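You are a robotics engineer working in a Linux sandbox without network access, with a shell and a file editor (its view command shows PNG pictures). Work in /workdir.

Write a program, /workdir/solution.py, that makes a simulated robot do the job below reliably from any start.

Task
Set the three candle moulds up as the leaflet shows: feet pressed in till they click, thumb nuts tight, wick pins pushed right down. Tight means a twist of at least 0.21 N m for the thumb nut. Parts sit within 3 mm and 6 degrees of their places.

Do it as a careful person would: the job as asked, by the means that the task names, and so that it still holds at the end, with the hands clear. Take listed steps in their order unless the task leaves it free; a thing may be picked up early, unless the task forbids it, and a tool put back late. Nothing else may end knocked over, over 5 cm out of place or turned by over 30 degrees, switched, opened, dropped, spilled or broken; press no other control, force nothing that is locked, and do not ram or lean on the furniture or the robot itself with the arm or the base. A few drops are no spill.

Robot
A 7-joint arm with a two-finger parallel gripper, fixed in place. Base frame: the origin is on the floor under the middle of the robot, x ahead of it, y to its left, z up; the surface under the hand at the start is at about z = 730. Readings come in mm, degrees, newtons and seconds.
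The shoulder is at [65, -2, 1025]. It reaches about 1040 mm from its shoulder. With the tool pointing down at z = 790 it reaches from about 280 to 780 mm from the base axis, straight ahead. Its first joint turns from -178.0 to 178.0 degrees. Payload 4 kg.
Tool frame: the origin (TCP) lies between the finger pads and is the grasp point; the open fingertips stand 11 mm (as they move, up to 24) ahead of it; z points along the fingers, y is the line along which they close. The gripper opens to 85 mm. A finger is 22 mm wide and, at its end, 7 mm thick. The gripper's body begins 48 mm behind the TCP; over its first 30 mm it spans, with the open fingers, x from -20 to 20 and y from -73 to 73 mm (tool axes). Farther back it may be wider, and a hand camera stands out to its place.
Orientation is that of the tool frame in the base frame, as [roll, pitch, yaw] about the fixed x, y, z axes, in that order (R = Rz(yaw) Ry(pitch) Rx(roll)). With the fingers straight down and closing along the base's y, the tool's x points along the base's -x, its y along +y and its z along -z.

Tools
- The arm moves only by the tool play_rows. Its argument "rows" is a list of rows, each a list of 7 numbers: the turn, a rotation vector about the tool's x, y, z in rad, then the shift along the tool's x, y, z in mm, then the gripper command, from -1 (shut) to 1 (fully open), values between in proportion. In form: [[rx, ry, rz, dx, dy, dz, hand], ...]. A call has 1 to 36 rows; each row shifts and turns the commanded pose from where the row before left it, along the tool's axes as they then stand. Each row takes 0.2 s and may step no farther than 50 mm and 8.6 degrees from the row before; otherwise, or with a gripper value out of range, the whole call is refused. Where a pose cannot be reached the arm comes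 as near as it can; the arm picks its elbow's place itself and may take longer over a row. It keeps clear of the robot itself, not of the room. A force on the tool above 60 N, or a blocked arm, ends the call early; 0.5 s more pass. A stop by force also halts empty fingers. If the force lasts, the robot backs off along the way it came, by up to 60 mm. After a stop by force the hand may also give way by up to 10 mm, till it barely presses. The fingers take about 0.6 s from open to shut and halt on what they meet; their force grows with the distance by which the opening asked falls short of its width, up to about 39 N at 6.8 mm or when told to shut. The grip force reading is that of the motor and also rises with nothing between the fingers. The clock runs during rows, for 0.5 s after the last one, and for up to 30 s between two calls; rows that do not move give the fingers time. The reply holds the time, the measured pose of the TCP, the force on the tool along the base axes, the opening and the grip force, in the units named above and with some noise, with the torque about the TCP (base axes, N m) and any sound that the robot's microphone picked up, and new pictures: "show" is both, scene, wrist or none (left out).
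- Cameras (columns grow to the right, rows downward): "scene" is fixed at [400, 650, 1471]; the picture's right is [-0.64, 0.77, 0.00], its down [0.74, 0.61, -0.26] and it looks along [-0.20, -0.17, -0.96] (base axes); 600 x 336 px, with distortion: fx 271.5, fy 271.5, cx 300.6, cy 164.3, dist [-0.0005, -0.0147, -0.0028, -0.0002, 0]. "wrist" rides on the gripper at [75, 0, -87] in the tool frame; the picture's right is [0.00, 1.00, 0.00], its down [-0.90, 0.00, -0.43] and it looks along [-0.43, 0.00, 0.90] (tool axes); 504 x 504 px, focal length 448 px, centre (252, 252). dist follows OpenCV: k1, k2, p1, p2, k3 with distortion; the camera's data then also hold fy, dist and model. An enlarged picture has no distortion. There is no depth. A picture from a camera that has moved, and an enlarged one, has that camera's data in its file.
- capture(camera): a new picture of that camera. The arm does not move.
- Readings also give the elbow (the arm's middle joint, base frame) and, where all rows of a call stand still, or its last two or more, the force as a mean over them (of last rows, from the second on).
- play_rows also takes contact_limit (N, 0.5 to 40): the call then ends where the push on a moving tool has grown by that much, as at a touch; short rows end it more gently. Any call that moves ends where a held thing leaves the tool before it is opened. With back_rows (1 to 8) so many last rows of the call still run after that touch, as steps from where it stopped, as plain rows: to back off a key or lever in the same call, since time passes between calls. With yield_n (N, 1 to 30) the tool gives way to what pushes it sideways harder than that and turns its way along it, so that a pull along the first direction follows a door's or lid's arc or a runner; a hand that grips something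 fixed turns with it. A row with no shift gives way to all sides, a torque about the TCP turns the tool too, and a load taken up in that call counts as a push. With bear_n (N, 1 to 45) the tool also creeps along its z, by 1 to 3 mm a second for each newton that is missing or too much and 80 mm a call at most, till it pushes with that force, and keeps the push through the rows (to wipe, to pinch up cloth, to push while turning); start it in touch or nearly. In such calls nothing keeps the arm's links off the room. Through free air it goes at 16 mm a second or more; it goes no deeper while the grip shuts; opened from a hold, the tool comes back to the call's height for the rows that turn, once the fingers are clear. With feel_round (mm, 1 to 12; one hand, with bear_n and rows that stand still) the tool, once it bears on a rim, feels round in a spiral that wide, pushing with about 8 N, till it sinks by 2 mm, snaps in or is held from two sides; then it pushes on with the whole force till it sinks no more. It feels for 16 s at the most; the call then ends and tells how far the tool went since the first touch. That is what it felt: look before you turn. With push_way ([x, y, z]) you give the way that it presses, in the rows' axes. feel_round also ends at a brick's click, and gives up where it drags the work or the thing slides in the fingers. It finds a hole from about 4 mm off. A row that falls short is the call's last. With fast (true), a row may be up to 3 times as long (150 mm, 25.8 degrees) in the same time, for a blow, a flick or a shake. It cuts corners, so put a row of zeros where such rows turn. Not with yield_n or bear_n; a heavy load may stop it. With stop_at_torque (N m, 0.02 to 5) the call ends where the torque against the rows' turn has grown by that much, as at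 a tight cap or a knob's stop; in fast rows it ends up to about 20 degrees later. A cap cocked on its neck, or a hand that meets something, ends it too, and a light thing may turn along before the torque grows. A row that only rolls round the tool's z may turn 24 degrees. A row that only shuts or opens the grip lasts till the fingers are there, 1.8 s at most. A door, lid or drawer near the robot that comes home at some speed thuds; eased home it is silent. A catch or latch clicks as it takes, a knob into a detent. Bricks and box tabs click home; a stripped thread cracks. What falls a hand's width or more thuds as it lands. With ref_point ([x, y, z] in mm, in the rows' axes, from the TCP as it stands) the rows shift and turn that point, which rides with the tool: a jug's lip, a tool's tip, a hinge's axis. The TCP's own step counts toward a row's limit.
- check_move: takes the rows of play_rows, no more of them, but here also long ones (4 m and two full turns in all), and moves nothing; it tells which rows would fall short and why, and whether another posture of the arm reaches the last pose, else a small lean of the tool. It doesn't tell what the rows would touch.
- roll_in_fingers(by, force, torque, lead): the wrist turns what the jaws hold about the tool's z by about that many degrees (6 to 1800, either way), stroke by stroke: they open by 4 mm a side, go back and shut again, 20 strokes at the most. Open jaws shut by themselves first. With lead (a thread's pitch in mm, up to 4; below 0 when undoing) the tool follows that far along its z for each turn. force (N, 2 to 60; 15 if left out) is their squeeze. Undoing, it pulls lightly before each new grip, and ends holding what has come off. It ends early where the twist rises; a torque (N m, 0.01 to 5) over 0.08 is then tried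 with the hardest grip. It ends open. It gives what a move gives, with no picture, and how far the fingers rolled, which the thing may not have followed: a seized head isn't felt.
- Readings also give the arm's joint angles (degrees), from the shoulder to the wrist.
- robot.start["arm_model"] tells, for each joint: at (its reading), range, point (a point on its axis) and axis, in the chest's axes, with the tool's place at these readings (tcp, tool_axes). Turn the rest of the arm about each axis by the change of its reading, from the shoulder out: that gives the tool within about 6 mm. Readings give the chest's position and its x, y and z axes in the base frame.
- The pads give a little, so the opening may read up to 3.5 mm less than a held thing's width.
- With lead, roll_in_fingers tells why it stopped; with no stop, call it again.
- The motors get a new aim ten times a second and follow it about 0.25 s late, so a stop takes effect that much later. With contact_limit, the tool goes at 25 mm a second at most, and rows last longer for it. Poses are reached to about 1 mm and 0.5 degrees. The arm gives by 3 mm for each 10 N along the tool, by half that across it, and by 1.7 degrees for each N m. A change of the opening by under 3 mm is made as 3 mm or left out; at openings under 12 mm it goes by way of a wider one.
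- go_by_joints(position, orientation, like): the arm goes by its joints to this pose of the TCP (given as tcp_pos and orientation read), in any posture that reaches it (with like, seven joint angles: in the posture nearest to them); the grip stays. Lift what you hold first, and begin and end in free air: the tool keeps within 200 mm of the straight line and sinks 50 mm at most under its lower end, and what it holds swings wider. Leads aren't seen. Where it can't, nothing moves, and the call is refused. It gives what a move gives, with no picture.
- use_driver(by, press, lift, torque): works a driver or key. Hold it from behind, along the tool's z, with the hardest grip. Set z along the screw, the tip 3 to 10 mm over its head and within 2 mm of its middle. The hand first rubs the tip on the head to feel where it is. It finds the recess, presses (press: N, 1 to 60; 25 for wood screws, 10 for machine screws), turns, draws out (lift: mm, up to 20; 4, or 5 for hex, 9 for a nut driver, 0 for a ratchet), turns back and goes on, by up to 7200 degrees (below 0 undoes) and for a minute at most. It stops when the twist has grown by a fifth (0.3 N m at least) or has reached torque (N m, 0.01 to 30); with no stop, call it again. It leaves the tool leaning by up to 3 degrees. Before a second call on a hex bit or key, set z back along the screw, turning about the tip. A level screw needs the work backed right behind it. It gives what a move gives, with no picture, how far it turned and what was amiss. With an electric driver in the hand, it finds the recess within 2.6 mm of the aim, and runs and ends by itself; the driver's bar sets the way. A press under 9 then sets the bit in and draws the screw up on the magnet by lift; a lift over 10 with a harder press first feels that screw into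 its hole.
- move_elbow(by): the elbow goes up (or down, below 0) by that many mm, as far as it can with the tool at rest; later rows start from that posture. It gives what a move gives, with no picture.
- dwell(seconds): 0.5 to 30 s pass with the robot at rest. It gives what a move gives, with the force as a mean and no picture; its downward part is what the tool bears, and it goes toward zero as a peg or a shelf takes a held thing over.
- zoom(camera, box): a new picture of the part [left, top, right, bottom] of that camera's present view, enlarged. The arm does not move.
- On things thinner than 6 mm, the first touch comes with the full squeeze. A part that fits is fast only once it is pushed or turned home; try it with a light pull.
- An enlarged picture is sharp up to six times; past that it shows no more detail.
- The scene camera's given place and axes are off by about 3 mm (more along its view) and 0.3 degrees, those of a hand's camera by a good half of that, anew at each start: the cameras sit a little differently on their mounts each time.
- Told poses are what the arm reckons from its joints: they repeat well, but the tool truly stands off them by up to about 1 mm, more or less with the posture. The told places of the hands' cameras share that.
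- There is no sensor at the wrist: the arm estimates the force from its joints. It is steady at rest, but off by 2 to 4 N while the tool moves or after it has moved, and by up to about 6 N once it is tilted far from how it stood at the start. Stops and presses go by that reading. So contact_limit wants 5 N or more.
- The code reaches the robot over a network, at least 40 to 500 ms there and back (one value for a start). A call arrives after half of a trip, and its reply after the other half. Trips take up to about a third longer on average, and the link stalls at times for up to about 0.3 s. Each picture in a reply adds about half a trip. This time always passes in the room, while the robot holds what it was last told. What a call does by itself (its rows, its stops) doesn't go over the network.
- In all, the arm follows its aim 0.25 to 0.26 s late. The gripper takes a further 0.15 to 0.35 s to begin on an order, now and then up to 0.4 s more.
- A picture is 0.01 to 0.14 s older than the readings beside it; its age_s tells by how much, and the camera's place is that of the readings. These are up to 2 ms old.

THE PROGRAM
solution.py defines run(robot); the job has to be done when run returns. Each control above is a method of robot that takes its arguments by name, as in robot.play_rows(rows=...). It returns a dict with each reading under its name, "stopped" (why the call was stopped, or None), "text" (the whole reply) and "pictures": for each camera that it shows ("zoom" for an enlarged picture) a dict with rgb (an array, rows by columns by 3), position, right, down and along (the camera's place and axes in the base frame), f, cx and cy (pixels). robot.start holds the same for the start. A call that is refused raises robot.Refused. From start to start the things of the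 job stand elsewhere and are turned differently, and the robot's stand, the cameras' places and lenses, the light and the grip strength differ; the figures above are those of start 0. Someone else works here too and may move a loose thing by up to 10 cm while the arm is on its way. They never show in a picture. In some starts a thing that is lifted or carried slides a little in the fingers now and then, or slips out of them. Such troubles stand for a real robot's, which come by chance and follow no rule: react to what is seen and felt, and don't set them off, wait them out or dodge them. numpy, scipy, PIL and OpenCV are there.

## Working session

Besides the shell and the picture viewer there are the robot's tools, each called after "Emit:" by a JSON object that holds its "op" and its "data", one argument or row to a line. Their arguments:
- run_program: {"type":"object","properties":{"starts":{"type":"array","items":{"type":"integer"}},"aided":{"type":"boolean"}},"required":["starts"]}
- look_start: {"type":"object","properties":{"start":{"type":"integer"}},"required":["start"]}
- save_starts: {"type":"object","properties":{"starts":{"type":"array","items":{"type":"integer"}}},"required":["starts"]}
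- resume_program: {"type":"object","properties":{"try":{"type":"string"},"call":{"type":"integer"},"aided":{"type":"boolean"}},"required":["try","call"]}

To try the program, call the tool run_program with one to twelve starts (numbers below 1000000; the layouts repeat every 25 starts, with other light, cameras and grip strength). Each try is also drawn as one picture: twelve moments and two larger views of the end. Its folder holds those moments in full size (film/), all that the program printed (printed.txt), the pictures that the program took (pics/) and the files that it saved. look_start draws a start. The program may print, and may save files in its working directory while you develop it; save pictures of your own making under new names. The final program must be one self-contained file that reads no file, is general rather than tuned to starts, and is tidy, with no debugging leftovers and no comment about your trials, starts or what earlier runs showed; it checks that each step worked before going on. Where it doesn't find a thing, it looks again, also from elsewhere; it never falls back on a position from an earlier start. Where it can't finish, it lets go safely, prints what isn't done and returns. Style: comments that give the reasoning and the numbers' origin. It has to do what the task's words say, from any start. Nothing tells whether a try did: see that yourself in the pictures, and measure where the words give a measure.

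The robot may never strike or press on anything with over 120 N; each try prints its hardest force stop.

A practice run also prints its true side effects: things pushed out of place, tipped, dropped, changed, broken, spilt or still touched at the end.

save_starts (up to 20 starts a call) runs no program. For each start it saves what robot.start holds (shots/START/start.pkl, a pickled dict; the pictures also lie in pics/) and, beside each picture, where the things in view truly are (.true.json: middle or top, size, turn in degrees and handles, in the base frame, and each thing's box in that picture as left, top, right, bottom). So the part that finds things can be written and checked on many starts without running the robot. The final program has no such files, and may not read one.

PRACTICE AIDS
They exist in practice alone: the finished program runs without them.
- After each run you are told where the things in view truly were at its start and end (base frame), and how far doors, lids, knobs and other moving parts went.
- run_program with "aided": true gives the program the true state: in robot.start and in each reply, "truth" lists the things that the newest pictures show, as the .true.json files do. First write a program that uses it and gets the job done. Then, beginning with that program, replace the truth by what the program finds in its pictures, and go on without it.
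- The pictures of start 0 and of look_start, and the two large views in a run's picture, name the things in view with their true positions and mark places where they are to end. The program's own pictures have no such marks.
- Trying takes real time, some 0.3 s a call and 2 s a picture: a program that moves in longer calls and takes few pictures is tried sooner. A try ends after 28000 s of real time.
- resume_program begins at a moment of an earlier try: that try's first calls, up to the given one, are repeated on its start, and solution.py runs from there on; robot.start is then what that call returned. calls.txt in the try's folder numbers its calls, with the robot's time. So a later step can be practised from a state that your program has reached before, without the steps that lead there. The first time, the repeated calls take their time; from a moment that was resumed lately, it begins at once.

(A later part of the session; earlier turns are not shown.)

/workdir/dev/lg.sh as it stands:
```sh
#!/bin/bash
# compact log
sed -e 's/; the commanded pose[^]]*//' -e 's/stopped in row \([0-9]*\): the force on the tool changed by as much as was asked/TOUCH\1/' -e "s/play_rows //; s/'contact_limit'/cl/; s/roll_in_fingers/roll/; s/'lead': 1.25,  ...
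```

Emit:
{"op": "run_program", "data": {
  "starts": [104,107,111,112,115,116,117,121,123,124]
}}

```text
start 104: the program ran to its end; ended at 964 s after 439 calls; force stops 0; side effects: none; picture: runs/028_start104/film.png
truly, at the start (base frame, mm): square mould tube middle [602.0, 177.0, 777.0], turned -137.0 degrees; wick pin middle [554.0, 480.0, 799.0], turned -90.0 degrees; round mould tube middle [318.0, 160.0, 779.0], turned 14.0 degrees; wick pin middle [554.0, 421.0, 799.0], turned -90.0 degrees; six-sided mould tube middle [263.0, 280.0, 779.0], turned -61.0 degrees; wick pin middle [554.0, 359.0, 799.0], turned -90.0 degrees; wick bridge middle [348.0, 420.0, 746.0], turned -90.0 degrees; square mould foot middle [474.0, 622.0, 753.0], turned 53.0 degrees; round mould foot middle [565.0, 688.0, 753.0], turned 7.0 degrees; six-sided mould foot middle [342.0, 640.0, 753.0], turned 149.0 degrees; thumb nut middle [253.0, 517.0, 747.0], turned 70.0 degrees; thumb nut middle [253.0, 350.0, 747.0], turned 130.0 degrees; mould base plate middle [450.0, 420.0, 809.0], turned -90.0 degrees; candle mould board middle [420.0, 420.0, 754.0], turned -90.0 degrees
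truly, at the end (base frame, mm): square mould tube middle [451.0, 495.0, 808.0], turned 0.0 degrees; wick pin middle [554.0, 479.0, 799.0], turned -90.0 degrees; round mould tube middle [451.0, 420.0, 808.0], turned 94.0 degrees; wick pin middle [554.0, 421.0, 799.0], turned -90.0 degrees; six-sided mould tube middle [450.0, 345.0, 808.0], turned 30.0 degrees; wick pin middle [554.0, 359.0, 799.0], turned -90.0 degrees; wick bridge middle [450.0, 420.0, 855.0], turned -90.0 degrees; square mould foot middle [450.0, 495.0, 765.0], turned 180.0 degrees; round mould foot middle [450.0, 420.0, 765.0], turned -173.0 degrees; six-sided mould foot middle [450.0, 345.0, 765.0], turned -90.0 degrees; thumb nut middle [450.0, 544.0, 870.0], turned 136.0 degrees; thumb nut middle [450.0, 296.0, 870.0], turned -13.0 degrees; mould base plate middle [450.0, 420.0, 809.0], turned -90.0 degrees; candle mould board middle [420.0, 420.0, 754.0], turned -90.0 degrees; candle tin lid middle [680.0, 160.0, 737.0], turned -90.0 degrees; candle mould leaflet middle [759.0, 489.0, 863.0], turned -86.0 degrees
Trouble: the thumb nut doesn't sit in its place.
Trouble: the thumb nut doesn't sit in its place.
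Trouble: the thumb nut doesn't sit in its place.
Trouble: the thumb nut doesn't sit in its place.
Not done: fit the wick pin, fit the wick pin, fit the wick pin, tighten the thumb nuts.

start 107: the program ran to its end; ended at 860 s after 398 calls; force stops 0; side effects: none; picture: runs/028_start107/film.png
truly, at the start (base frame, mm): square mould tube middle [615.0, 161.0, 779.0], turned -41.0 degrees; wick pin middle [604.0, 430.0, 799.0], turned -90.0 degrees; round mould tube middle [538.0, 143.0, 779.0], turned 94.0 degrees; wick pin middle [604.0, 371.0, 799.0], turned -90.0 degrees; six-sided mould tube middle [474.0, 97.0, 779.0], turned 87.0 degrees; wick pin middle [604.0, 309.0, 799.0], turned -90.0 degrees; wick bridge middle [398.0, 370.0, 746.0], turned -90.0 degrees; square mould foot middle [594.0, 612.0, 753.0], turned 46.0 degrees; round mould foot middle [471.0, 671.0, 751.0], turned -156.0 degrees; six-sided mould foot middle [383.0, 601.0, 753.0], turned -149.0 degrees; thumb nut middle [335.0, 440.0, 747.0], turned -90.0 degrees; thumb nut middle [313.0, 280.0, 747.0], turned -73.0 degrees; mould base plate middle [500.0, 370.0, 809.0], turned -90.0 degrees; candle mould board middle [470.0, 370.0, 754.0], turned -90.0 degrees
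truly, at the end (base frame, mm): square mould tube middle [501.0, 445.0, 808.0], turned 0.0 degrees; wick pin middle [604.0, 429.0, 799.0], turned -90.0 degrees; round mould tube middle [501.0, 370.0, 808.0], turned 157.0 degrees; wick pin middle [604.0, 371.0, 799.0], turned -90.0 degrees; six-sided mould tube middle [501.0, 295.0, 808.0], turned 150.0 degrees; wick pin middle [604.0, 309.0, 799.0], turned -90.0 degrees; wick bridge middle [501.0, 369.0, 855.0], turned -90.0 degrees; square mould foot middle [501.0, 445.0, 765.0], turned 90.0 degrees; round mould foot middle [501.0, 370.0, 765.0], turned -99.0 degrees; six-sided mould foot middle [500.0, 295.0, 765.0], turned 150.0 degrees; thumb nut middle [500.0, 246.0, 870.0], turned 107.0 degrees; thumb nut middle [501.0, 494.0, 870.0], turned 80.0 degrees; mould base plate middle [501.0, 370.0, 809.0], turned -90.0 degrees; candle mould board middle [470.0, 370.0, 754.0], turned -90.0 degrees; candle mould leaflet middle [805.0, 389.0, 863.0], turned -95.0 degrees; candle tin lid middle [730.0, 110.0, 737.0], turned -90.0 degrees
Trouble: the thumb nut doesn't sit in its place.
Trouble: the thumb nut doesn't sit in its place.
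Trouble: the thumb nut doesn't sit in its place.
Trouble: the thumb nut doesn't sit in its place.
Not done: fit the wick pin, fit the wick pin, fit the wick pin, tighten the thumb nuts.

start 111: the program ran to its end; ended at 885 s after 376 calls; force stops 0; side effects: none; picture: runs/028_start111/film.png
truly, at the start (base frame, mm): square mould tube middle [531.0, 86.0, 779.0], turned -61.0 degrees; wick pin middle [554.0, 430.0, 799.0], turned -90.0 degrees; round mould tube middle [276.0, 209.0, 779.0], turned -161.0 degrees; wick pin middle [554.0, 371.0, 799.0], turned -90.0 degrees; six-sided mould tube middle [267.0, 112.0, 779.0], turned -145.0 degrees; wick pin middle [554.0, 309.0, 799.0], turned -90.0 degrees; wick bridge middle [354.0, 201.0, 746.0], turned 85.0 degrees; square mould foot middle [437.0, 634.0, 753.0], turned 31.0 degrees; round mould foot middle [554.0, 606.0, 753.0], turned -91.0 degrees; six-sided mould foot middle [253.0, 626.0, 753.0], turned 134.0 degrees; thumb nut middle [259.0, 462.0, 747.0], turned 2.0 degrees; thumb nut middle [242.0, 305.0, 742.0], turned 4.0 degrees
truly, at the end (base frame, mm): square mould tube middle [450.0, 445.0, 808.0], turned 90.0 degrees; wick pin middle [554.0, 429.0, 799.0], turned -90.0 degrees; round mould tube middle [450.0, 369.0, 808.0], turned 163.0 degrees; wick pin middle [554.0, 371.0, 799.0], turned -90.0 degrees; six-sided mould tube middle [450.0, 294.0, 808.0], turned -90.0 degrees; wick pin middle [554.0, 309.0, 799.0], turned -90.0 degrees; wick bridge middle [450.0, 370.0, 855.0], turned 90.0 degrees; square mould foot middle [450.0, 445.0, 765.0], turned 90.0 degrees; round mould foot middle [450.0, 370.0, 765.0], turned -46.0 degrees; six-sided mould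 foot middle [450.0, 295.0, 765.0], turned -90.0 degrees; thumb nut middle [450.0, 494.0, 870.0], turned -148.0 degrees; thumb nut middle [450.0, 246.0, 871.0], turned -167.0 degrees; mould base plate middle [450.0, 370.0, 809.0], turned -90.0 degrees; candle mould board middle [420.0, 370.0, 754.0], turned -90.0 degrees; candle mould leaflet middle [738.0, 419.0, 863.0], turned -87.0 degrees; candle tin lid middle [680.0, 110.0, 737.0], turned -90.0 degrees
Trouble: the thumb nut doesn't sit in its place.
Trouble: the thumb nut doesn't sit in its place.
Trouble: the thumb nut doesn't sit in its place.
Trouble: the thumb nut doesn't sit in its place.
Not done: fit the wick pin, fit the wick pin, fit the wick pin, tighten the thumb nuts.

start 112: the program ran to its end; ended at 920 s after 458 calls; force stops 0; side effects: none; picture: runs/028_start112/film.png
truly, at the start (base frame, mm): square mould tube middle [533.0, 154.0, 779.0], turned 37.0 degrees; wick pin middle [554.0, 480.0, 799.0], turned -90.0 degrees; round mould tube middle [289.0, 434.0, 779.0], turned -176.0 degrees; wick pin middle [554.0, 421.0, 799.0], turned -90.0 degrees; six-sided mould tube middle [326.0, 231.0, 779.0], turned 129.0 degrees; wick pin middle [554.0, 359.0, 799.0], turned -90.0 degrees; wick bridge middle [352.0, 438.0, 746.0], turned 85.0 degrees; square mould foot middle [451.0, 667.0, 753.0], turned -13.0 degrees; round mould foot middle [560.0, 650.0, 753.0], turned -15.0 degrees; six-sided mould foot middle [273.0, 641.0, 753.0], turned -62.0 degrees; thumb nut middle [296.0, 520.0, 747.0], turned 151.0 degrees; thumb nut middle [252.0, 332.0, 747.0], turned 75.0 degrees; mould base plate middle [450.0, 420.0, 809.0], turned -90.0 degrees; candle mould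 board middle [420.0, 420.0, 754.0], turned -90.0 degrees; candle tin lid middle [680.0, 160.0, 737.0], turned -90.0 degrees
truly, at the end (base frame, mm): square mould tube middle [451.0, 495.0, 808.0], turned 90.0 degrees; wick pin middle [554.0, 479.0, 799.0], turned -90.0 degrees; round mould tube middle [450.0, 420.0, 808.0], turned -82.0 degrees; wick pin middle [554.0, 421.0, 799.0], turned -90.0 degrees; six-sided mould tube middle [450.0, 345.0, 808.0], turned -150.0 degrees; wick pin middle [554.0, 359.0, 799.0], turned -90.0 degrees; wick bridge middle [450.0, 420.0, 855.0], turned -90.0 degrees; square mould foot middle [450.0, 495.0, 765.0], turned 0.0 degrees; round mould foot middle [450.0, 420.0, 765.0], turned 119.0 degrees; six-sided mould foot middle [450.0, 345.0, 765.0], turned -150.0 degrees; thumb nut middle [450.0, 544.0, 870.0], turned -123.0 degrees; thumb nut middle [450.0, 296.0, 870.0], turned -43.0 degrees; mould base plate middle [450.0, 420.0, 809.0], turned -90.0 degrees; candle mould board middle [420.0, 420.0, 754.0], turned -90.0 degrees
Trouble: the bridge slipped out.
Trouble: the thumb nut doesn't sit in its place.
Trouble: the thumb nut doesn't sit in its place.
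Trouble: the thumb nut doesn't sit in its place.
Trouble: the thumb nut doesn't sit in its place.
Trouble: the thumb nut doesn't sit in its place.
Trouble: the thumb nut doesn't sit in its place.
Trouble: the thumb nut doesn't sit in its place.
Trouble: the thumb nut doesn't sit in its place.
Not done: fit the thumb nut, fit the wick pin, fit the wick pin, fit the wick pin, tighten the thumb nuts.

start 115: the program ran to its end; ended at 1771 s after 705 calls; force stops 0; side effects: none; picture: runs/028_start115/film.png
truly, at the start (base frame, mm): square mould tube middle [372.0, 194.0, 779.0], turned 81.0 degrees; wick pin middle [654.0, 380.0, 799.0], turned -90.0 degrees; round mould tube middle [446.0, 83.0, 779.0], turned -30.0 degrees; wick pin middle [654.0, 321.0, 799.0], turned -90.0 degrees; six-sided mould tube middle [557.0, 99.0, 779.0], turned -75.0 degrees; wick pin middle [654.0, 259.0, 799.0], turned -90.0 degrees; wick bridge middle [448.0, 320.0, 746.0], turned -90.0 degrees; square mould foot middle [491.0, 512.0, 753.0], turned 147.0 degrees; round mould foot middle [630.0, 545.0, 753.0], turned -90.0 degrees; six-sided mould foot middle [441.0, 599.0, 753.0], turned 121.0 degrees; thumb nut middle [384.0, 463.0, 747.0], turned -64.0 degrees; thumb nut middle [355.0, 269.0, 747.0], turned -146.0 degrees
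truly, at the end (base frame, mm): square mould tube middle [551.0, 350.0, 808.0], turned 91.0 degrees; wick pin middle [654.0, 378.0, 799.0], turned -90.0 degrees; round mould tube middle [551.0, 275.0, 808.0], turned 62.0 degrees; wick pin middle [654.0, 320.0, 799.0], turned -90.0 degrees; six-sided mould tube middle [552.0, 201.0, 808.0], turned -29.0 degrees; wick pin middle [654.0, 258.0, 799.0], turned -90.0 degrees; wick bridge middle [551.0, 276.0, 857.0], turned -89.0 degrees; square mould foot middle [551.0, 350.0, 765.0], turned 90.0 degrees; round mould foot middle [551.0, 275.0, 765.0], turned -34.0 degrees; six-sided mould foot middle [552.0, 200.0, 765.0], turned -89.0 degrees; thumb nut middle [550.0, 399.0, 869.0], turned -168.0 degrees; thumb nut middle [552.0, 151.0, 875.0], turned -120.0 degrees; candle tin lid middle [780.0, 60.0, 737.0], turned -90.0 degrees; mould base plate middle [551.0, 275.0, 809.0], turned -90.0 degrees; candle mould leaflet middle [814.0, 369.0, 863.0], turned -89.0 degrees; gift candle tin middle [870.0, 60.0, 752.0], turned -90.0 degrees
Trouble: the thumb nut doesn't sit in its place.
Trouble: the base plate has moved.
Trouble: the thumb nut slipped out.
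Trouble: there is no room to take the thumb nut.
Trouble: the thumb nut is not to be seen.
Trouble: the thumb nut is not to be seen.
Trouble: the thumb nut is not to be seen.
Trouble: the thumb nut is not to be seen.
Not done: fit the thumb nut, fit the wick pin, fit the wick pin, fit the wick pin, tighten the thumb nuts.

start 116: the program ran to its end; ended at 1092 s after 490 calls; force stops 0; side effects: none; picture: runs/028_start116/film.png
truly, at the start (base frame, mm): square mould tube middle [703.0, -34.0, 777.0], turned -42.0 degrees; wick pin middle [654.0, 280.0, 799.0], turned -90.0 degrees; round mould tube middle [444.0, -61.0, 779.0], turned 44.0 degrees; wick pin middle [654.0, 221.0, 799.0], turned -90.0 degrees; six-sided mould tube middle [481.0, 25.0, 779.0], turned -17.0 degrees; wick pin middle [654.0, 159.0, 799.0], turned -90.0 degrees; wick bridge middle [448.0, 220.0, 746.0], turned -90.0 degrees; square mould foot middle [503.0, 448.0, 753.0], turned -110.0 degrees; round mould foot middle [665.0, 457.0, 753.0], turned 64.0 degrees; six-sided mould foot middle [374.0, 485.0, 753.0], turned 32.0 degrees; thumb nut middle [389.0, 360.0, 747.0], turned 94.0 degrees; thumb nut middle [342.0, 135.0, 742.0], turned -43.0 degrees; candle mould board middle [520.0, 220.0, 754.0], turned -90.0 degrees; mould base plate middle [550.0, 220.0, 809.0], turned -90.0 degrees
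truly, at the end (base frame, mm): square mould tube middle [551.0, 295.0, 808.0], turned 90.0 degrees; wick pin middle [654.0, 279.0, 799.0], turned -90.0 degrees; round mould tube middle [551.0, 220.0, 808.0], turned 87.0 degrees; wick pin middle [654.0, 221.0, 799.0], turned -90.0 degrees; six-sided mould tube middle [550.0, 145.0, 808.0], turned 150.0 degrees; wick pin middle [654.0, 159.0, 799.0], turned -90.0 degrees; wick bridge middle [550.0, 220.0, 855.0], turned -90.0 degrees; square mould foot middle [550.0, 295.0, 765.0], turned -90.0 degrees; round mould foot middle [550.0, 220.0, 765.0], turned 107.0 degrees; six-sided mould foot middle [550.0, 145.0, 765.0], turned 90.0 degrees; thumb nut middle [551.0, 344.0, 870.0], turned 167.0 degrees; thumb nut middle [550.0, 96.0, 870.0], turned 105.0 degrees; mould base plate middle [550.0, 220.0, 809.0], turned -90.0 degrees; candle mould board middle [520.0, 220.0, 754.0], turned -90.0 degrees
Trouble: the thumb nut doesn't sit in its place.
Trouble: the thumb nut doesn't sit in its place.
Trouble: the thumb nut doesn't sit in its place.
Trouble: the thumb nut doesn't sit in its place.
Not done: fit the wick pin, fit the wick pin, fit the wick pin, tighten the thumb nuts.

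start 117: the program ran to its end; ended at 1008 s after 422 calls; force stops 0; side effects: none; picture: runs/028_start117/film.png
truly, at the start (base frame, mm): square mould tube middle [696.0, -108.0, 779.0], turned -81.0 degrees; wick pin middle [704.0, 130.0, 799.0], turned -90.0 degrees; round mould tube middle [472.0, -129.0, 779.0], turned -57.0 degrees; wick pin middle [704.0, 71.0, 799.0], turned -90.0 degrees; six-sided mould tube middle [778.0, -184.0, 763.0], turned 101.0 degrees; wick pin middle [704.0, 9.0, 799.0], turned -90.0 degrees; wick bridge middle [498.0, 70.0, 746.0], turned -90.0 degrees; square mould foot middle [551.0, 251.0, 753.0], turned 171.0 degrees; round mould foot middle [415.0, 262.0, 753.0], turned 35.0 degrees; six-sided mould foot middle [457.0, 346.0, 753.0], turned 82.0 degrees; thumb nut middle [422.0, 144.0, 747.0], turned -74.0 degrees; thumb nut middle [421.0, -2.0, 747.0], turned 28.0 degrees
truly, at the end (base frame, mm): square mould tube middle [600.0, 145.0, 808.0], turned 0.0 degrees; wick pin middle [704.0, 129.0, 799.0], turned -90.0 degrees; round mould tube middle [600.0, 69.0, 808.0], turned -153.0 degrees; wick pin middle [704.0, 71.0, 799.0], turned -90.0 degrees; six-sided mould tube middle [600.0, -5.0, 808.0], turned -150.0 degrees; wick pin middle [704.0, 9.0, 799.0], turned -90.0 degrees; wick bridge middle [600.0, 70.0, 855.0], turned 90.0 degrees; square mould foot middle [600.0, 145.0, 765.0], turned -180.0 degrees; round mould foot middle [600.0, 70.0, 765.0], turned -67.0 degrees; six-sided mould foot middle [600.0, -5.0, 765.0], turned -30.0 degrees; thumb nut middle [600.0, 194.0, 871.0], turned -133.0 degrees; thumb nut middle [600.0, -54.0, 870.0], turned -44.0 degrees; mould base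 plate middle [600.0, 70.0, 809.0], turned -90.0 degrees; candle mould board middle [570.0, 70.0, 754.0], turned -90.0 degrees; candle mould leaflet middle [891.0, 96.0, 863.0], turned -93.0 degrees; candle tin lid middle [830.0, -190.0, 737.0], turned -90.0 degrees
Trouble: the square tube slipped out.
Trouble: the thumb nut doesn't sit in its place.
Trouble: the thumb nut doesn't sit in its place.
Trouble: the thumb nut doesn't sit in its place.
Trouble: the thumb nut doesn't sit in its place.
Not done: fit the wick pin, fit the wick pin, fit the wick pin, tighten the thumb nuts.

start 121: the program ran to its end; ended at 1242 s after 544 calls; force stops 0; side effects: none; picture: runs/028_start121/film.png
truly, at the start (base frame, mm): square mould tube middle [485.0, 154.0, 779.0], turned 172.0 degrees; wick pin middle [604.0, 430.0, 799.0], turned -90.0 degrees; round mould tube middle [341.0, 358.0, 779.0], turned -109.0 degrees; wick pin middle [604.0, 371.0, 799.0], turned -90.0 degrees; six-sided mould tube middle [405.0, 24.0, 753.0], turned 177.0 degrees; wick pin middle [604.0, 309.0, 799.0], turned -90.0 degrees; wick bridge middle [398.0, 370.0, 746.0], turned -90.0 degrees; square mould foot middle [492.0, 669.0, 751.0], turned -57.0 degrees; round mould foot middle [622.0, 577.0, 753.0], turned -8.0 degrees; six-sided mould foot middle [318.0, 545.0, 753.0], turned -134.0 degrees; thumb nut middle [332.0, 422.0, 747.0], turned 33.0 degrees; thumb nut middle [319.0, 288.0, 747.0], turned -96.0 degrees; mould base plate middle [500.0, 370.0, 809.0], turned -90.0 degrees; candle mould board middle [470.0, 370.0, 754.0], turned -90.0 degrees
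truly, at the end (base frame, mm): square mould tube middle [501.0, 445.0, 808.0], turned -180.0 degrees; wick pin middle [604.0, 429.0, 799.0], turned -90.0 degrees; round mould tube middle [500.0, 370.0, 808.0], turned -9.0 degrees; wick pin middle [604.0, 371.0, 799.0], turned -90.0 degrees; six-sided mould tube middle [500.0, 294.0, 808.0], turned 90.0 degrees; wick pin middle [604.0, 309.0, 799.0], turned -90.0 degrees; wick bridge middle [501.0, 371.0, 855.0], turned -90.0 degrees; square mould foot middle [500.0, 445.0, 765.0], turned 0.0 degrees; round mould foot middle [500.0, 370.0, 765.0], turned 83.0 degrees; six-sided mould foot middle [500.0, 295.0, 765.0], turned -30.0 degrees; thumb nut middle [500.0, 246.0, 870.0], turned -165.0 degrees; thumb nut middle [500.0, 494.0, 870.0], turned -45.0 degrees; mould base plate middle [500.0, 370.0, 809.0], turned -90.0 degrees; candle mould board middle [470.0, 370.0, 754.0], turned -90.0 degrees
Trouble: the thumb nut doesn't sit in its place.
Trouble: the thumb nut doesn't sit in its place.
Trouble: the thumb nut doesn't sit in its place.
Trouble: the thumb nut doesn't sit in its place.
Not done: fit the wick pin, fit the wick pin, fit the wick pin, tighten the thumb nuts.

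start 123: the program ran to its end; ended at 1061 s after 512 calls; force stops 0; side effects: none; picture: runs/028_start123/film.png
truly, at the start (base frame, mm): square mould tube middle [447.0, 229.0, 779.0], turned 108.0 degrees; wick pin middle [554.0, 480.0, 799.0], turned -90.0 degrees; round mould tube middle [276.0, 223.0, 779.0], turned 74.0 degrees; wick pin middle [554.0, 421.0, 799.0], turned -90.0 degrees; six-sided mould tube middle [367.0, 203.0, 779.0], turned -142.0 degrees; wick pin middle [554.0, 359.0, 799.0], turned -90.0 degrees; wick bridge middle [348.0, 420.0, 746.0], turned -90.0 degrees; square mould foot middle [546.0, 666.0, 753.0], turned 25.0 degrees; round mould foot middle [300.0, 706.0, 753.0], turned -14.0 degrees; six-sided mould foot middle [313.0, 610.0, 753.0], turned 66.0 degrees; thumb nut middle [239.0, 550.0, 741.0], turned -151.0 degrees; thumb nut middle [259.0, 348.0, 747.0], turned -3.0 degrees; mould base plate middle [450.0, 420.0, 809.0], turned -90.0 degrees; candle mould board middle [420.0, 420.0, 754.0], turned -90.0 degrees; candle tin lid middle [680.0, 160.0, 737.0], turned -90.0 degrees; leaf cloth middle [584.0, -12.0, 751.0], its own corners [[485.0, 0.0, 740.0], [573.0, 21.0, 731.0], [739.0, 51.0, 740.0], [584.0, -122.0, 732.0]], 28% lying open
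truly, at the end (base frame, mm): square mould tube middle [451.0, 494.0, 808.0], turned 90.0 degrees; wick pin middle [554.0, 479.0, 799.0], turned -90.0 degrees; round mould tube middle [451.0, 420.0, 808.0], turned 165.0 degrees; wick pin middle [554.0, 421.0, 799.0], turned -90.0 degrees; six-sided mould tube middle [451.0, 345.0, 808.0], turned -150.0 degrees; wick pin middle [554.0, 359.0, 799.0], turned -90.0 degrees; wick bridge middle [451.0, 419.0, 855.0], turned 90.0 degrees; square mould foot middle [451.0, 495.0, 765.0], turned 90.0 degrees; round mould foot middle [451.0, 420.0, 765.0], turned 8.0 degrees; six-sided mould foot middle [450.0, 345.0, 765.0], turned -150.0 degrees; thumb nut middle [450.0, 296.0, 870.0], turned -135.0 degrees; thumb nut middle [451.0, 544.0, 870.0], turned 53.0 degrees; mould base plate middle [451.0, 420.0, 809.0], turned -90.0 degrees; candle mould board middle [420.0, 420.0, 754.0], turned -90.0 degrees; candle tin lid middle [680.0, 160.0, 737.0], turned -90.0 degrees; candle mould leaflet middle [771.0, 454.0, 863.0], turned -86.0 degrees
Trouble: the bridge slipped out.
Trouble: the thumb nut slipped out.
Trouble: the thumb nut doesn't sit in its place.
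Trouble: the thumb nut doesn't sit in its place.
Trouble: the thumb nut doesn't sit in its place.
Trouble: the thumb nut doesn't sit in its place.
Not done: fit the wick pin, fit the wick pin, fit the wick pin, tighten the thumb nuts.

start 124: the program ran to its end; ended at 1441 s after 586 calls; force stops 0; side effects: none; picture: runs/028_start124/film.png
truly, at the start (base frame, mm): square mould tube middle [544.0, 105.0, 779.0], turned 126.0 degrees; wick pin middle [604.0, 380.0, 799.0], turned -90.0 degrees; round mould tube middle [345.0, 137.0, 779.0], turned 54.0 degrees; wick pin middle [604.0, 321.0, 799.0], turned -90.0 degrees; six-sided mould tube middle [490.0, -16.0, 754.0], turned -157.0 degrees; wick pin middle [604.0, 259.0, 799.0], turned -90.0 degrees; wick bridge middle [398.0, 320.0, 746.0], turned -90.0 degrees; square mould foot middle [476.0, 506.0, 753.0], turned 52.0 degrees; round mould foot middle [630.0, 561.0, 753.0], turned 173.0 degrees; six-sided mould foot middle [347.0, 598.0, 753.0], turned -97.0 degrees; thumb nut middle [347.0, 498.0, 747.0], turned -15.0 degrees; thumb nut middle [335.0, 250.0, 747.0], turned -90.0 degrees; candle mould board middle [470.0, 320.0, 754.0], turned -90.0 degrees; mould base plate middle [500.0, 320.0, 809.0], turned -90.0 degrees
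truly, at the end (base frame, mm): square mould tube middle [500.0, 376.0, 808.0], turned -90.0 degrees; wick pin middle [604.0, 378.0, 799.0], turned -90.0 degrees; round mould tube middle [498.0, 300.0, 808.0], turned 142.0 degrees; wick pin middle [604.0, 320.0, 799.0], turned -90.0 degrees; six-sided mould tube middle [497.0, 226.0, 808.0], turned -31.0 degrees; wick pin middle [604.0, 258.0, 799.0], turned -90.0 degrees; wick bridge middle [498.0, 301.0, 856.0], turned -91.0 degrees; square mould foot middle [499.0, 376.0, 765.0], turned 179.0 degrees; round mould foot middle [498.0, 301.0, 765.0], turned -98.0 degrees; six-sided mould foot middle [497.0, 226.0, 765.0], turned -151.0 degrees; thumb nut middle [497.0, 177.0, 873.0], turned 135.0 degrees; thumb nut middle [500.0, 425.0, 870.0], turned -126.0 degrees; mould base plate middle [498.0, 301.0, 809.0], turned -91.0 degrees; candle mould board middle [470.0, 319.0, 754.0], turned -90.0 degrees; candle mould leaflet middle [804.0, 342.0, 863.0], turned -83.0 degrees
Trouble: the thumb nut doesn't sit in its place.
Trouble: the thumb nut slipped out.
Trouble: the thumb nut is not to be seen.
Trouble: there is no room to take the thumb nut.
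Trouble: there is no room to take the thumb nut.
Trouble: there is no room to take the thumb nut.
Trouble: there is no room to take the thumb nut.
Trouble: the thumb nut is not to be seen.
Not done: fit the thumb nut, fit the wick pin, fit the wick pin, fit the wick pin, tighten the thumb nuts.
```

```bash
cd /workdir; cat tmp/p9a.txt | tail -40; dev/lg.sh 028_start104 200 | tail -60
```

```text
18  thumb nut    t  0 at[ 127. -168.    8.] r399 gap113 0,0,0,0:1+2 0s
113 thumb nut    t  0 at[ -37. -104.    8.] r567 gap49 7,0,0,0:1+3 0s
100 thumb nut    t  0 at[ 168. -106.    8.] r321 gap59 0,0,0,0:1+2 0s
109 bridge       t  0 at[ -39. -126.    7.] r485 gap21 0,0,0,0:1+8 0s
108 six-sided fo t  0 at[-196. -247.    5.] r599 gap32 -15,1,0,0:1+2 0s
113 six-sided fo t  0 at[-322.  -35.    5.] r845 gap77 30,0,6,0:2+2S -15,1,0,0:1+2 1s
115 square tube  t  0 at[ 191. -163.   40.] r351 gap22 7,0,0,0:1+1 0s
105 six-sided fo t  0 at[-198.  -72.   15.] r607 gap37 -15,1,0,0:1+2 0s
2   square tube  t  0 at[ 379. -149.   31.] r241 gap142 -7,0,0,0:1+1 0s
107 square foot  t  0 at[-180.   67.   14.] r746 gap27 7,0,0,0:4+1S 0,0,0,0:1+5 1s
2   bridge       t  0 at[ -22. -173.    7.] r448 gap17 0,0,0,0:1+8 0s
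105 six-sided tu t  0 at[ -72. -243.   31.] r418 gap58 0,0,0,0:1+1 0s
113 six-sided fo t  0 at[-347.  -85.    5.] r845 gap116 30,0,6,0:2+2S -15,1,0,0:1+2 1s
2   thumb nut    t  0 at[ 192. -243.   -1.] r231 gap196 -7,0,0,0:2+3 0s
105 six-sided tu t  0 at[ -33. -251.   31.] r379 gap85 0,0,0,0:1+1 0s
109 round tube   t  0 at[ 265. -115.   39.] r294 gap78 0,0,0,0:1+1 0s
103 round tube   t  0 at[ 170. -243.   31.] r247 gap54 -7,0,0,0:1+1 0s
109 square foot  t  0 at[-207.   47.   14.] r723 gap21 7,0,0,0:1+1S 0,0,0,0:1+5 1s
2   round foot   t  0 at[-352.  -47.    5.] r799 gap33 15,1,0,0:5+1 1s
1   thumb nut    t  0 at[  22. -132.    8.] r465 gap77 0,0,0,0:1+2 0s
1   square foot  t  0 at[-335.   -3.    5.] r830 gap48 37,0,6,0:3+3S 15,0,6,0:1+1S 0,0,0,0:1+5 2s
103 square tube  t  0 at[ 331. -153.   32.] r287 gap117 0,0,0,0:1+1 0s
103 thumb nut    t  0 at[-142. -162.    8.] r539 gap107 0,0,0,0:1+2 0s
22  thumb nut    t  0 at[-201. -221.   -1.] r419 gap177 0,0,0,0:1+2 0s
2   bridge       t  0 at[  -1. -162.    7.] r436 gap16 0,0,0,0:1+8 0s
109 round foot   t  0 at[-237.   -0.   14.] r721 gap73 7,0,0,0:1+1 0s
113 thumb nut    t  0 at[  69. -250.   -1.] r399 gap195 0,0,0,0:1+2 0s
113 thumb nut    t  0 at[  36. -177.    8.] r465 gap122 0,0,0,0:1+2 0s
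22  square foot  t  0 at[   7. -278.    5.] r270 gap111 -15,1,0,0:1+2 0s
2   bridge       t  0 at[ -36. -114.    7.] r490 gap43 0,0,0,0:1+8 0s
18  six-sided fo t  0 at[ 39. -89.  14.] r518 gap20 -15,1,0,0:1+2 0s
106 thumb nut    t  0 at[  79. -308.   -1.] r351 gap245 7,0,0,0:1+3 0s
2   thumb nut    t  0 at[-114. -173.    8.] r530 gap119 0,0,0,0:1+2 0s
106 square foot  t  0 at[-221.  -56.   14.] r723 gap56 7,0,0,0:1+1S 7,0,0,0:2+1S 7,0,0,0:2+1S 7,0,0,0:2+1S 7,0,0,0:2+1S 7,0,0,0:2+1S LOOP 5s
105 square foot  t  0 at[-242.  -30.   14.] r667 gap20 0,0,0,0:1+5 0s
100 bridge       t  0 at[ 45. -96.   7.] r402 gap36 0,0,0,0:4+8 0s
115 six-sided fo t  0 at[-323. -164.    6.] r720 gap137 15,1,0,0:1+4 0s
100 thumb nut    t  0 at[ 182. -272.   -1.] r180 gap222 -22,0,-6,0:2+2S 0,0,0,0:1+2 1s
111 six-sided fo t  0 at[-336. -225.    6.] r725 gap165 -15,1,0,0:3+2 0s
113 bridge       t  0 at[  17. -130.    7.] r508 gap16 0,0,0,0:1+8 0s
 263 399 inspect 1.29 0.92 [-0.6 0.2 1.3] y-179.9 t0.4 v37
 263 399 == thumb nut [253.9 516.5 739. ] y-19.9 t0.0 real 299s
 263 399 grasp (0.0, 7.5, 0.0, 0.0, 0.0) direct lean 7
 266 406 gate thumb nut 0.74 moved [ 0. -0. 0.] tilt 0.0 v38
 272 414 took 29.1
 274 419 held [ 0.88 149. ] slid [-0. 0.2 0.4] 1.0 [v39]
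 278 422 held [ 0.89 150. ] slid [-0. 0. 0.] 0.4 [v40]
 282 425 glide miss [ 0.85 -0.74 2.1 ] 0.22
 283 427 * {cl: 6} [450.5, 541.5, 897.5] F [-0.4, -0.3, -0.5] w 28.8 [TOUCH7]
 286 430 inspect 8.0 0.83 [-0.5 -0.2 8. ] y-178.8 t0.4 v41
 289 435 inspect 8.45 0.88 [-0.7 0.2 8.4] y-179.0 t0.4 v42
 293 438 glide miss [ 0. 0.3 -0.42] 0.08
 294 498 * roll {by: 750, torque: 0.08} [449.9, 543.6, 897.1] F [-2.1, 0.5, 0.0] w 44.4 [fingers rolled: 750.0, strokes: 6]
 299 504 inspect 5.82 0.88 [-0.6 0.3 5.8] y177.8 t0.5 v43
 303 508 glide miss [0.81 0.07 0.27] 0.14
 304 568 * roll {by: 750, torque: 0.08} [450.2, 543.2, 896.8] F [0.0, 0.6, -1.1] w 44.4 [fingers rolled: 750.0, strokes: 6]
 309 574 inspect 3.08 0.87 [-0.6 0.2 3.1] y176.0 t0.5 v44
 313 578 glide miss [-0.47 0.6 -0.83] 0.18
 314 627 * roll {by: np.float64(656.78), torque: 0.08} [450.4, 544.0, 893.5] F [0.7, -0.2, -1.3] w 44.4 [fingers rolled: 657.0, strokes: 5]
 319 635 inspect 0.86 0.86 [-0.6 0.2 0.9] y178.5 t0.4 v45
 319 635 == thumb nut [253.7 349.8 739. ] y-21.6 t0.0 real 457s
 319 635 grasp (0.0, 0.0, 0.0, 0.0, 0.0) direct lean 0
 322 641 gate thumb nut 0.72 moved [-0. -0.2 0. ] tilt 0.0 v46
 328 648 took 28.8
 330 654 held [ 0.95 144. ] slid [ 0.2 0.2 -0.2] 0.7 [v47]
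 334 656 held [ 0.94 144. ] slid [ 0. 0. -0.] 0.2 [v48]
 338 660 glide miss [ 0.18 -0.23 1.53] 0.44
 339 662 * {cl: 6} [450.2, 295.9, 897.1] F [-0.5, -0.7, 0.3] w 28.8 [TOUCH8]
 342 665 inspect 7.69 0.82 [-0.4 0.1 7.7] y-179.8 t0.9 v49
 346 670 inspect 7.69 0.99 [-0.4 0.3 7.7] y179.9 t0.7 v50
 350 674 glide miss [ 0.9 -0.54 0.46] 0.05
 351 726 * roll {by: 750, torque: 0.08} [449.5, 296.0, 898.1] F [-0.8, -1.1, -1.8] w 44.4 [fingers rolled: 750.0, strokes: 5]
 356 736 inspect 5.16 0.94 [-0.4 0.3 5.2] y-179.2 t0.7 v51
 360 740 glide miss [ 0.64 -0.18 0.51] 0.15
 361 791 * roll {by: 750, torque: 0.08} [449.3, 295.7, 896.0] F [-0.6, -0.9, -0.6] w 44.4 [fingers rolled: 750.0, strokes: 5]
 366 801 inspect 2.46 0.93 [-0.4 0.2 2.5] y-175.0 t0.6 v52
 370 805 glide miss [-0.12 -0.51 -0.3 ] 0.08
 371 840 * roll {by: np.float64(478.0), torque: 0.08} [449.6, 295.9, 894.3] F [-0.8, -1.2, -1.1] w 44.4 [fingers rolled: 478.0, strokes: 4]
 376 848 inspect 0.85 0.92 [-0.4 0.2 0.9] y-172.1 t0.7 v53
 376 848 == thumb nut [451.4 544.3 863.2] y88.3 t0.0 real 587s
 380 852 inspect 0.85 0.87 [-0.4 0.3 0.9] y-171.4 t0.7 v54
 384 856 glide miss [-0.02 0. 0.12] 0.45
 385 876 * roll {by: 450, torque: 0.05} [449.4, 296.1, 893.3] F [-0.6, 0.3, -0.2] w 44.4 [fingers rolled: 148.0, strokes: 3, stopped: the twist at the wrist rose to the torque asked for]
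 390 883 inspect -0.03 0.91 [-0.4 0.5 -0. ] y-173.3 t0.6 v55
 394 887 glide miss [ 0.16 -0.17 -0.08] 0.25
 395 894 * roll {by: -70} [450.0, 295.3, 893.3] F [-1.1, -1.4, 0.9] w 44.4 [fingers rolled: -70.0, strokes: 2]
 399 900 inspect 0.74 0.85 [-0.6 0.3 0.7] y177.9 t0.6 v56
 403 904 glide miss [-0.09 0.4 -0.15] 0.38
 404 914 * roll {by: 450, torque: 0.05} [450.7, 543.5, 893.5] F [1.0, -0.6, -0.3] w 29.1 [fingers rolled: 11.0, strokes: 2, stopped: it has come off its thread and is still held]
 409 920 inspect 0.49 0.86 [-0.5 0.2 0.5] y-172.8 t0.6 v57
 413 924 glide miss [ 0.55 -0.29 -0.19] 0.11
 414 937 * roll {by: 450, torque: 0.05} [450.7, 543.3, 893.0] F [-1.3, -1.6, 0.2] w 44.7 [fingers rolled: 12.0, strokes: 2, stopped: the twist at the wrist rose to the torque asked for]
 418 942 inspect None 0.88 [-0.2 0.2 0.3] y-163.6 t0.5 v58
 418 942 !! TROUBLE Trouble(the thumb nut doesnt sit in its place) inspect:1593 < _inspect:1896 < over_nut:1665 < turned_to:1700 < tighten:1709 < attend_to:1742
 424 948 inspect None 0.91 [-0.2 0.2 0.2] y-163.6 t0.6 v59
 424 948 !! TROUBLE Trouble(the thumb nut doesnt sit in its place) inspect:1593 < _inspect:1896 < over_nut:1665 < turned_to:1700 < tighten:1705 < attend_to:1742
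 430 954 inspect None 0.92 [-0.3 0.2 0.1] y-163.5 t0.7 v60
 430 954 !! TROUBLE Trouble(the thumb nut doesnt sit in its place) inspect:1593 < _inspect:1896 < over_nut:1665 < turned_to:1700 < tighten:1705 < attend_to:1742
 436 960 inspect None 0.9 [-0.3 0.2 0.2] y-163.6 t0.6 v61
 436 960 !! TROUBLE Trouble(the thumb nut doesnt sit in its place) inspect:1593 < _inspect:1896 < over_nut:1665 < turned_to:1700 < tighten:1705 < attend_to:1742
```

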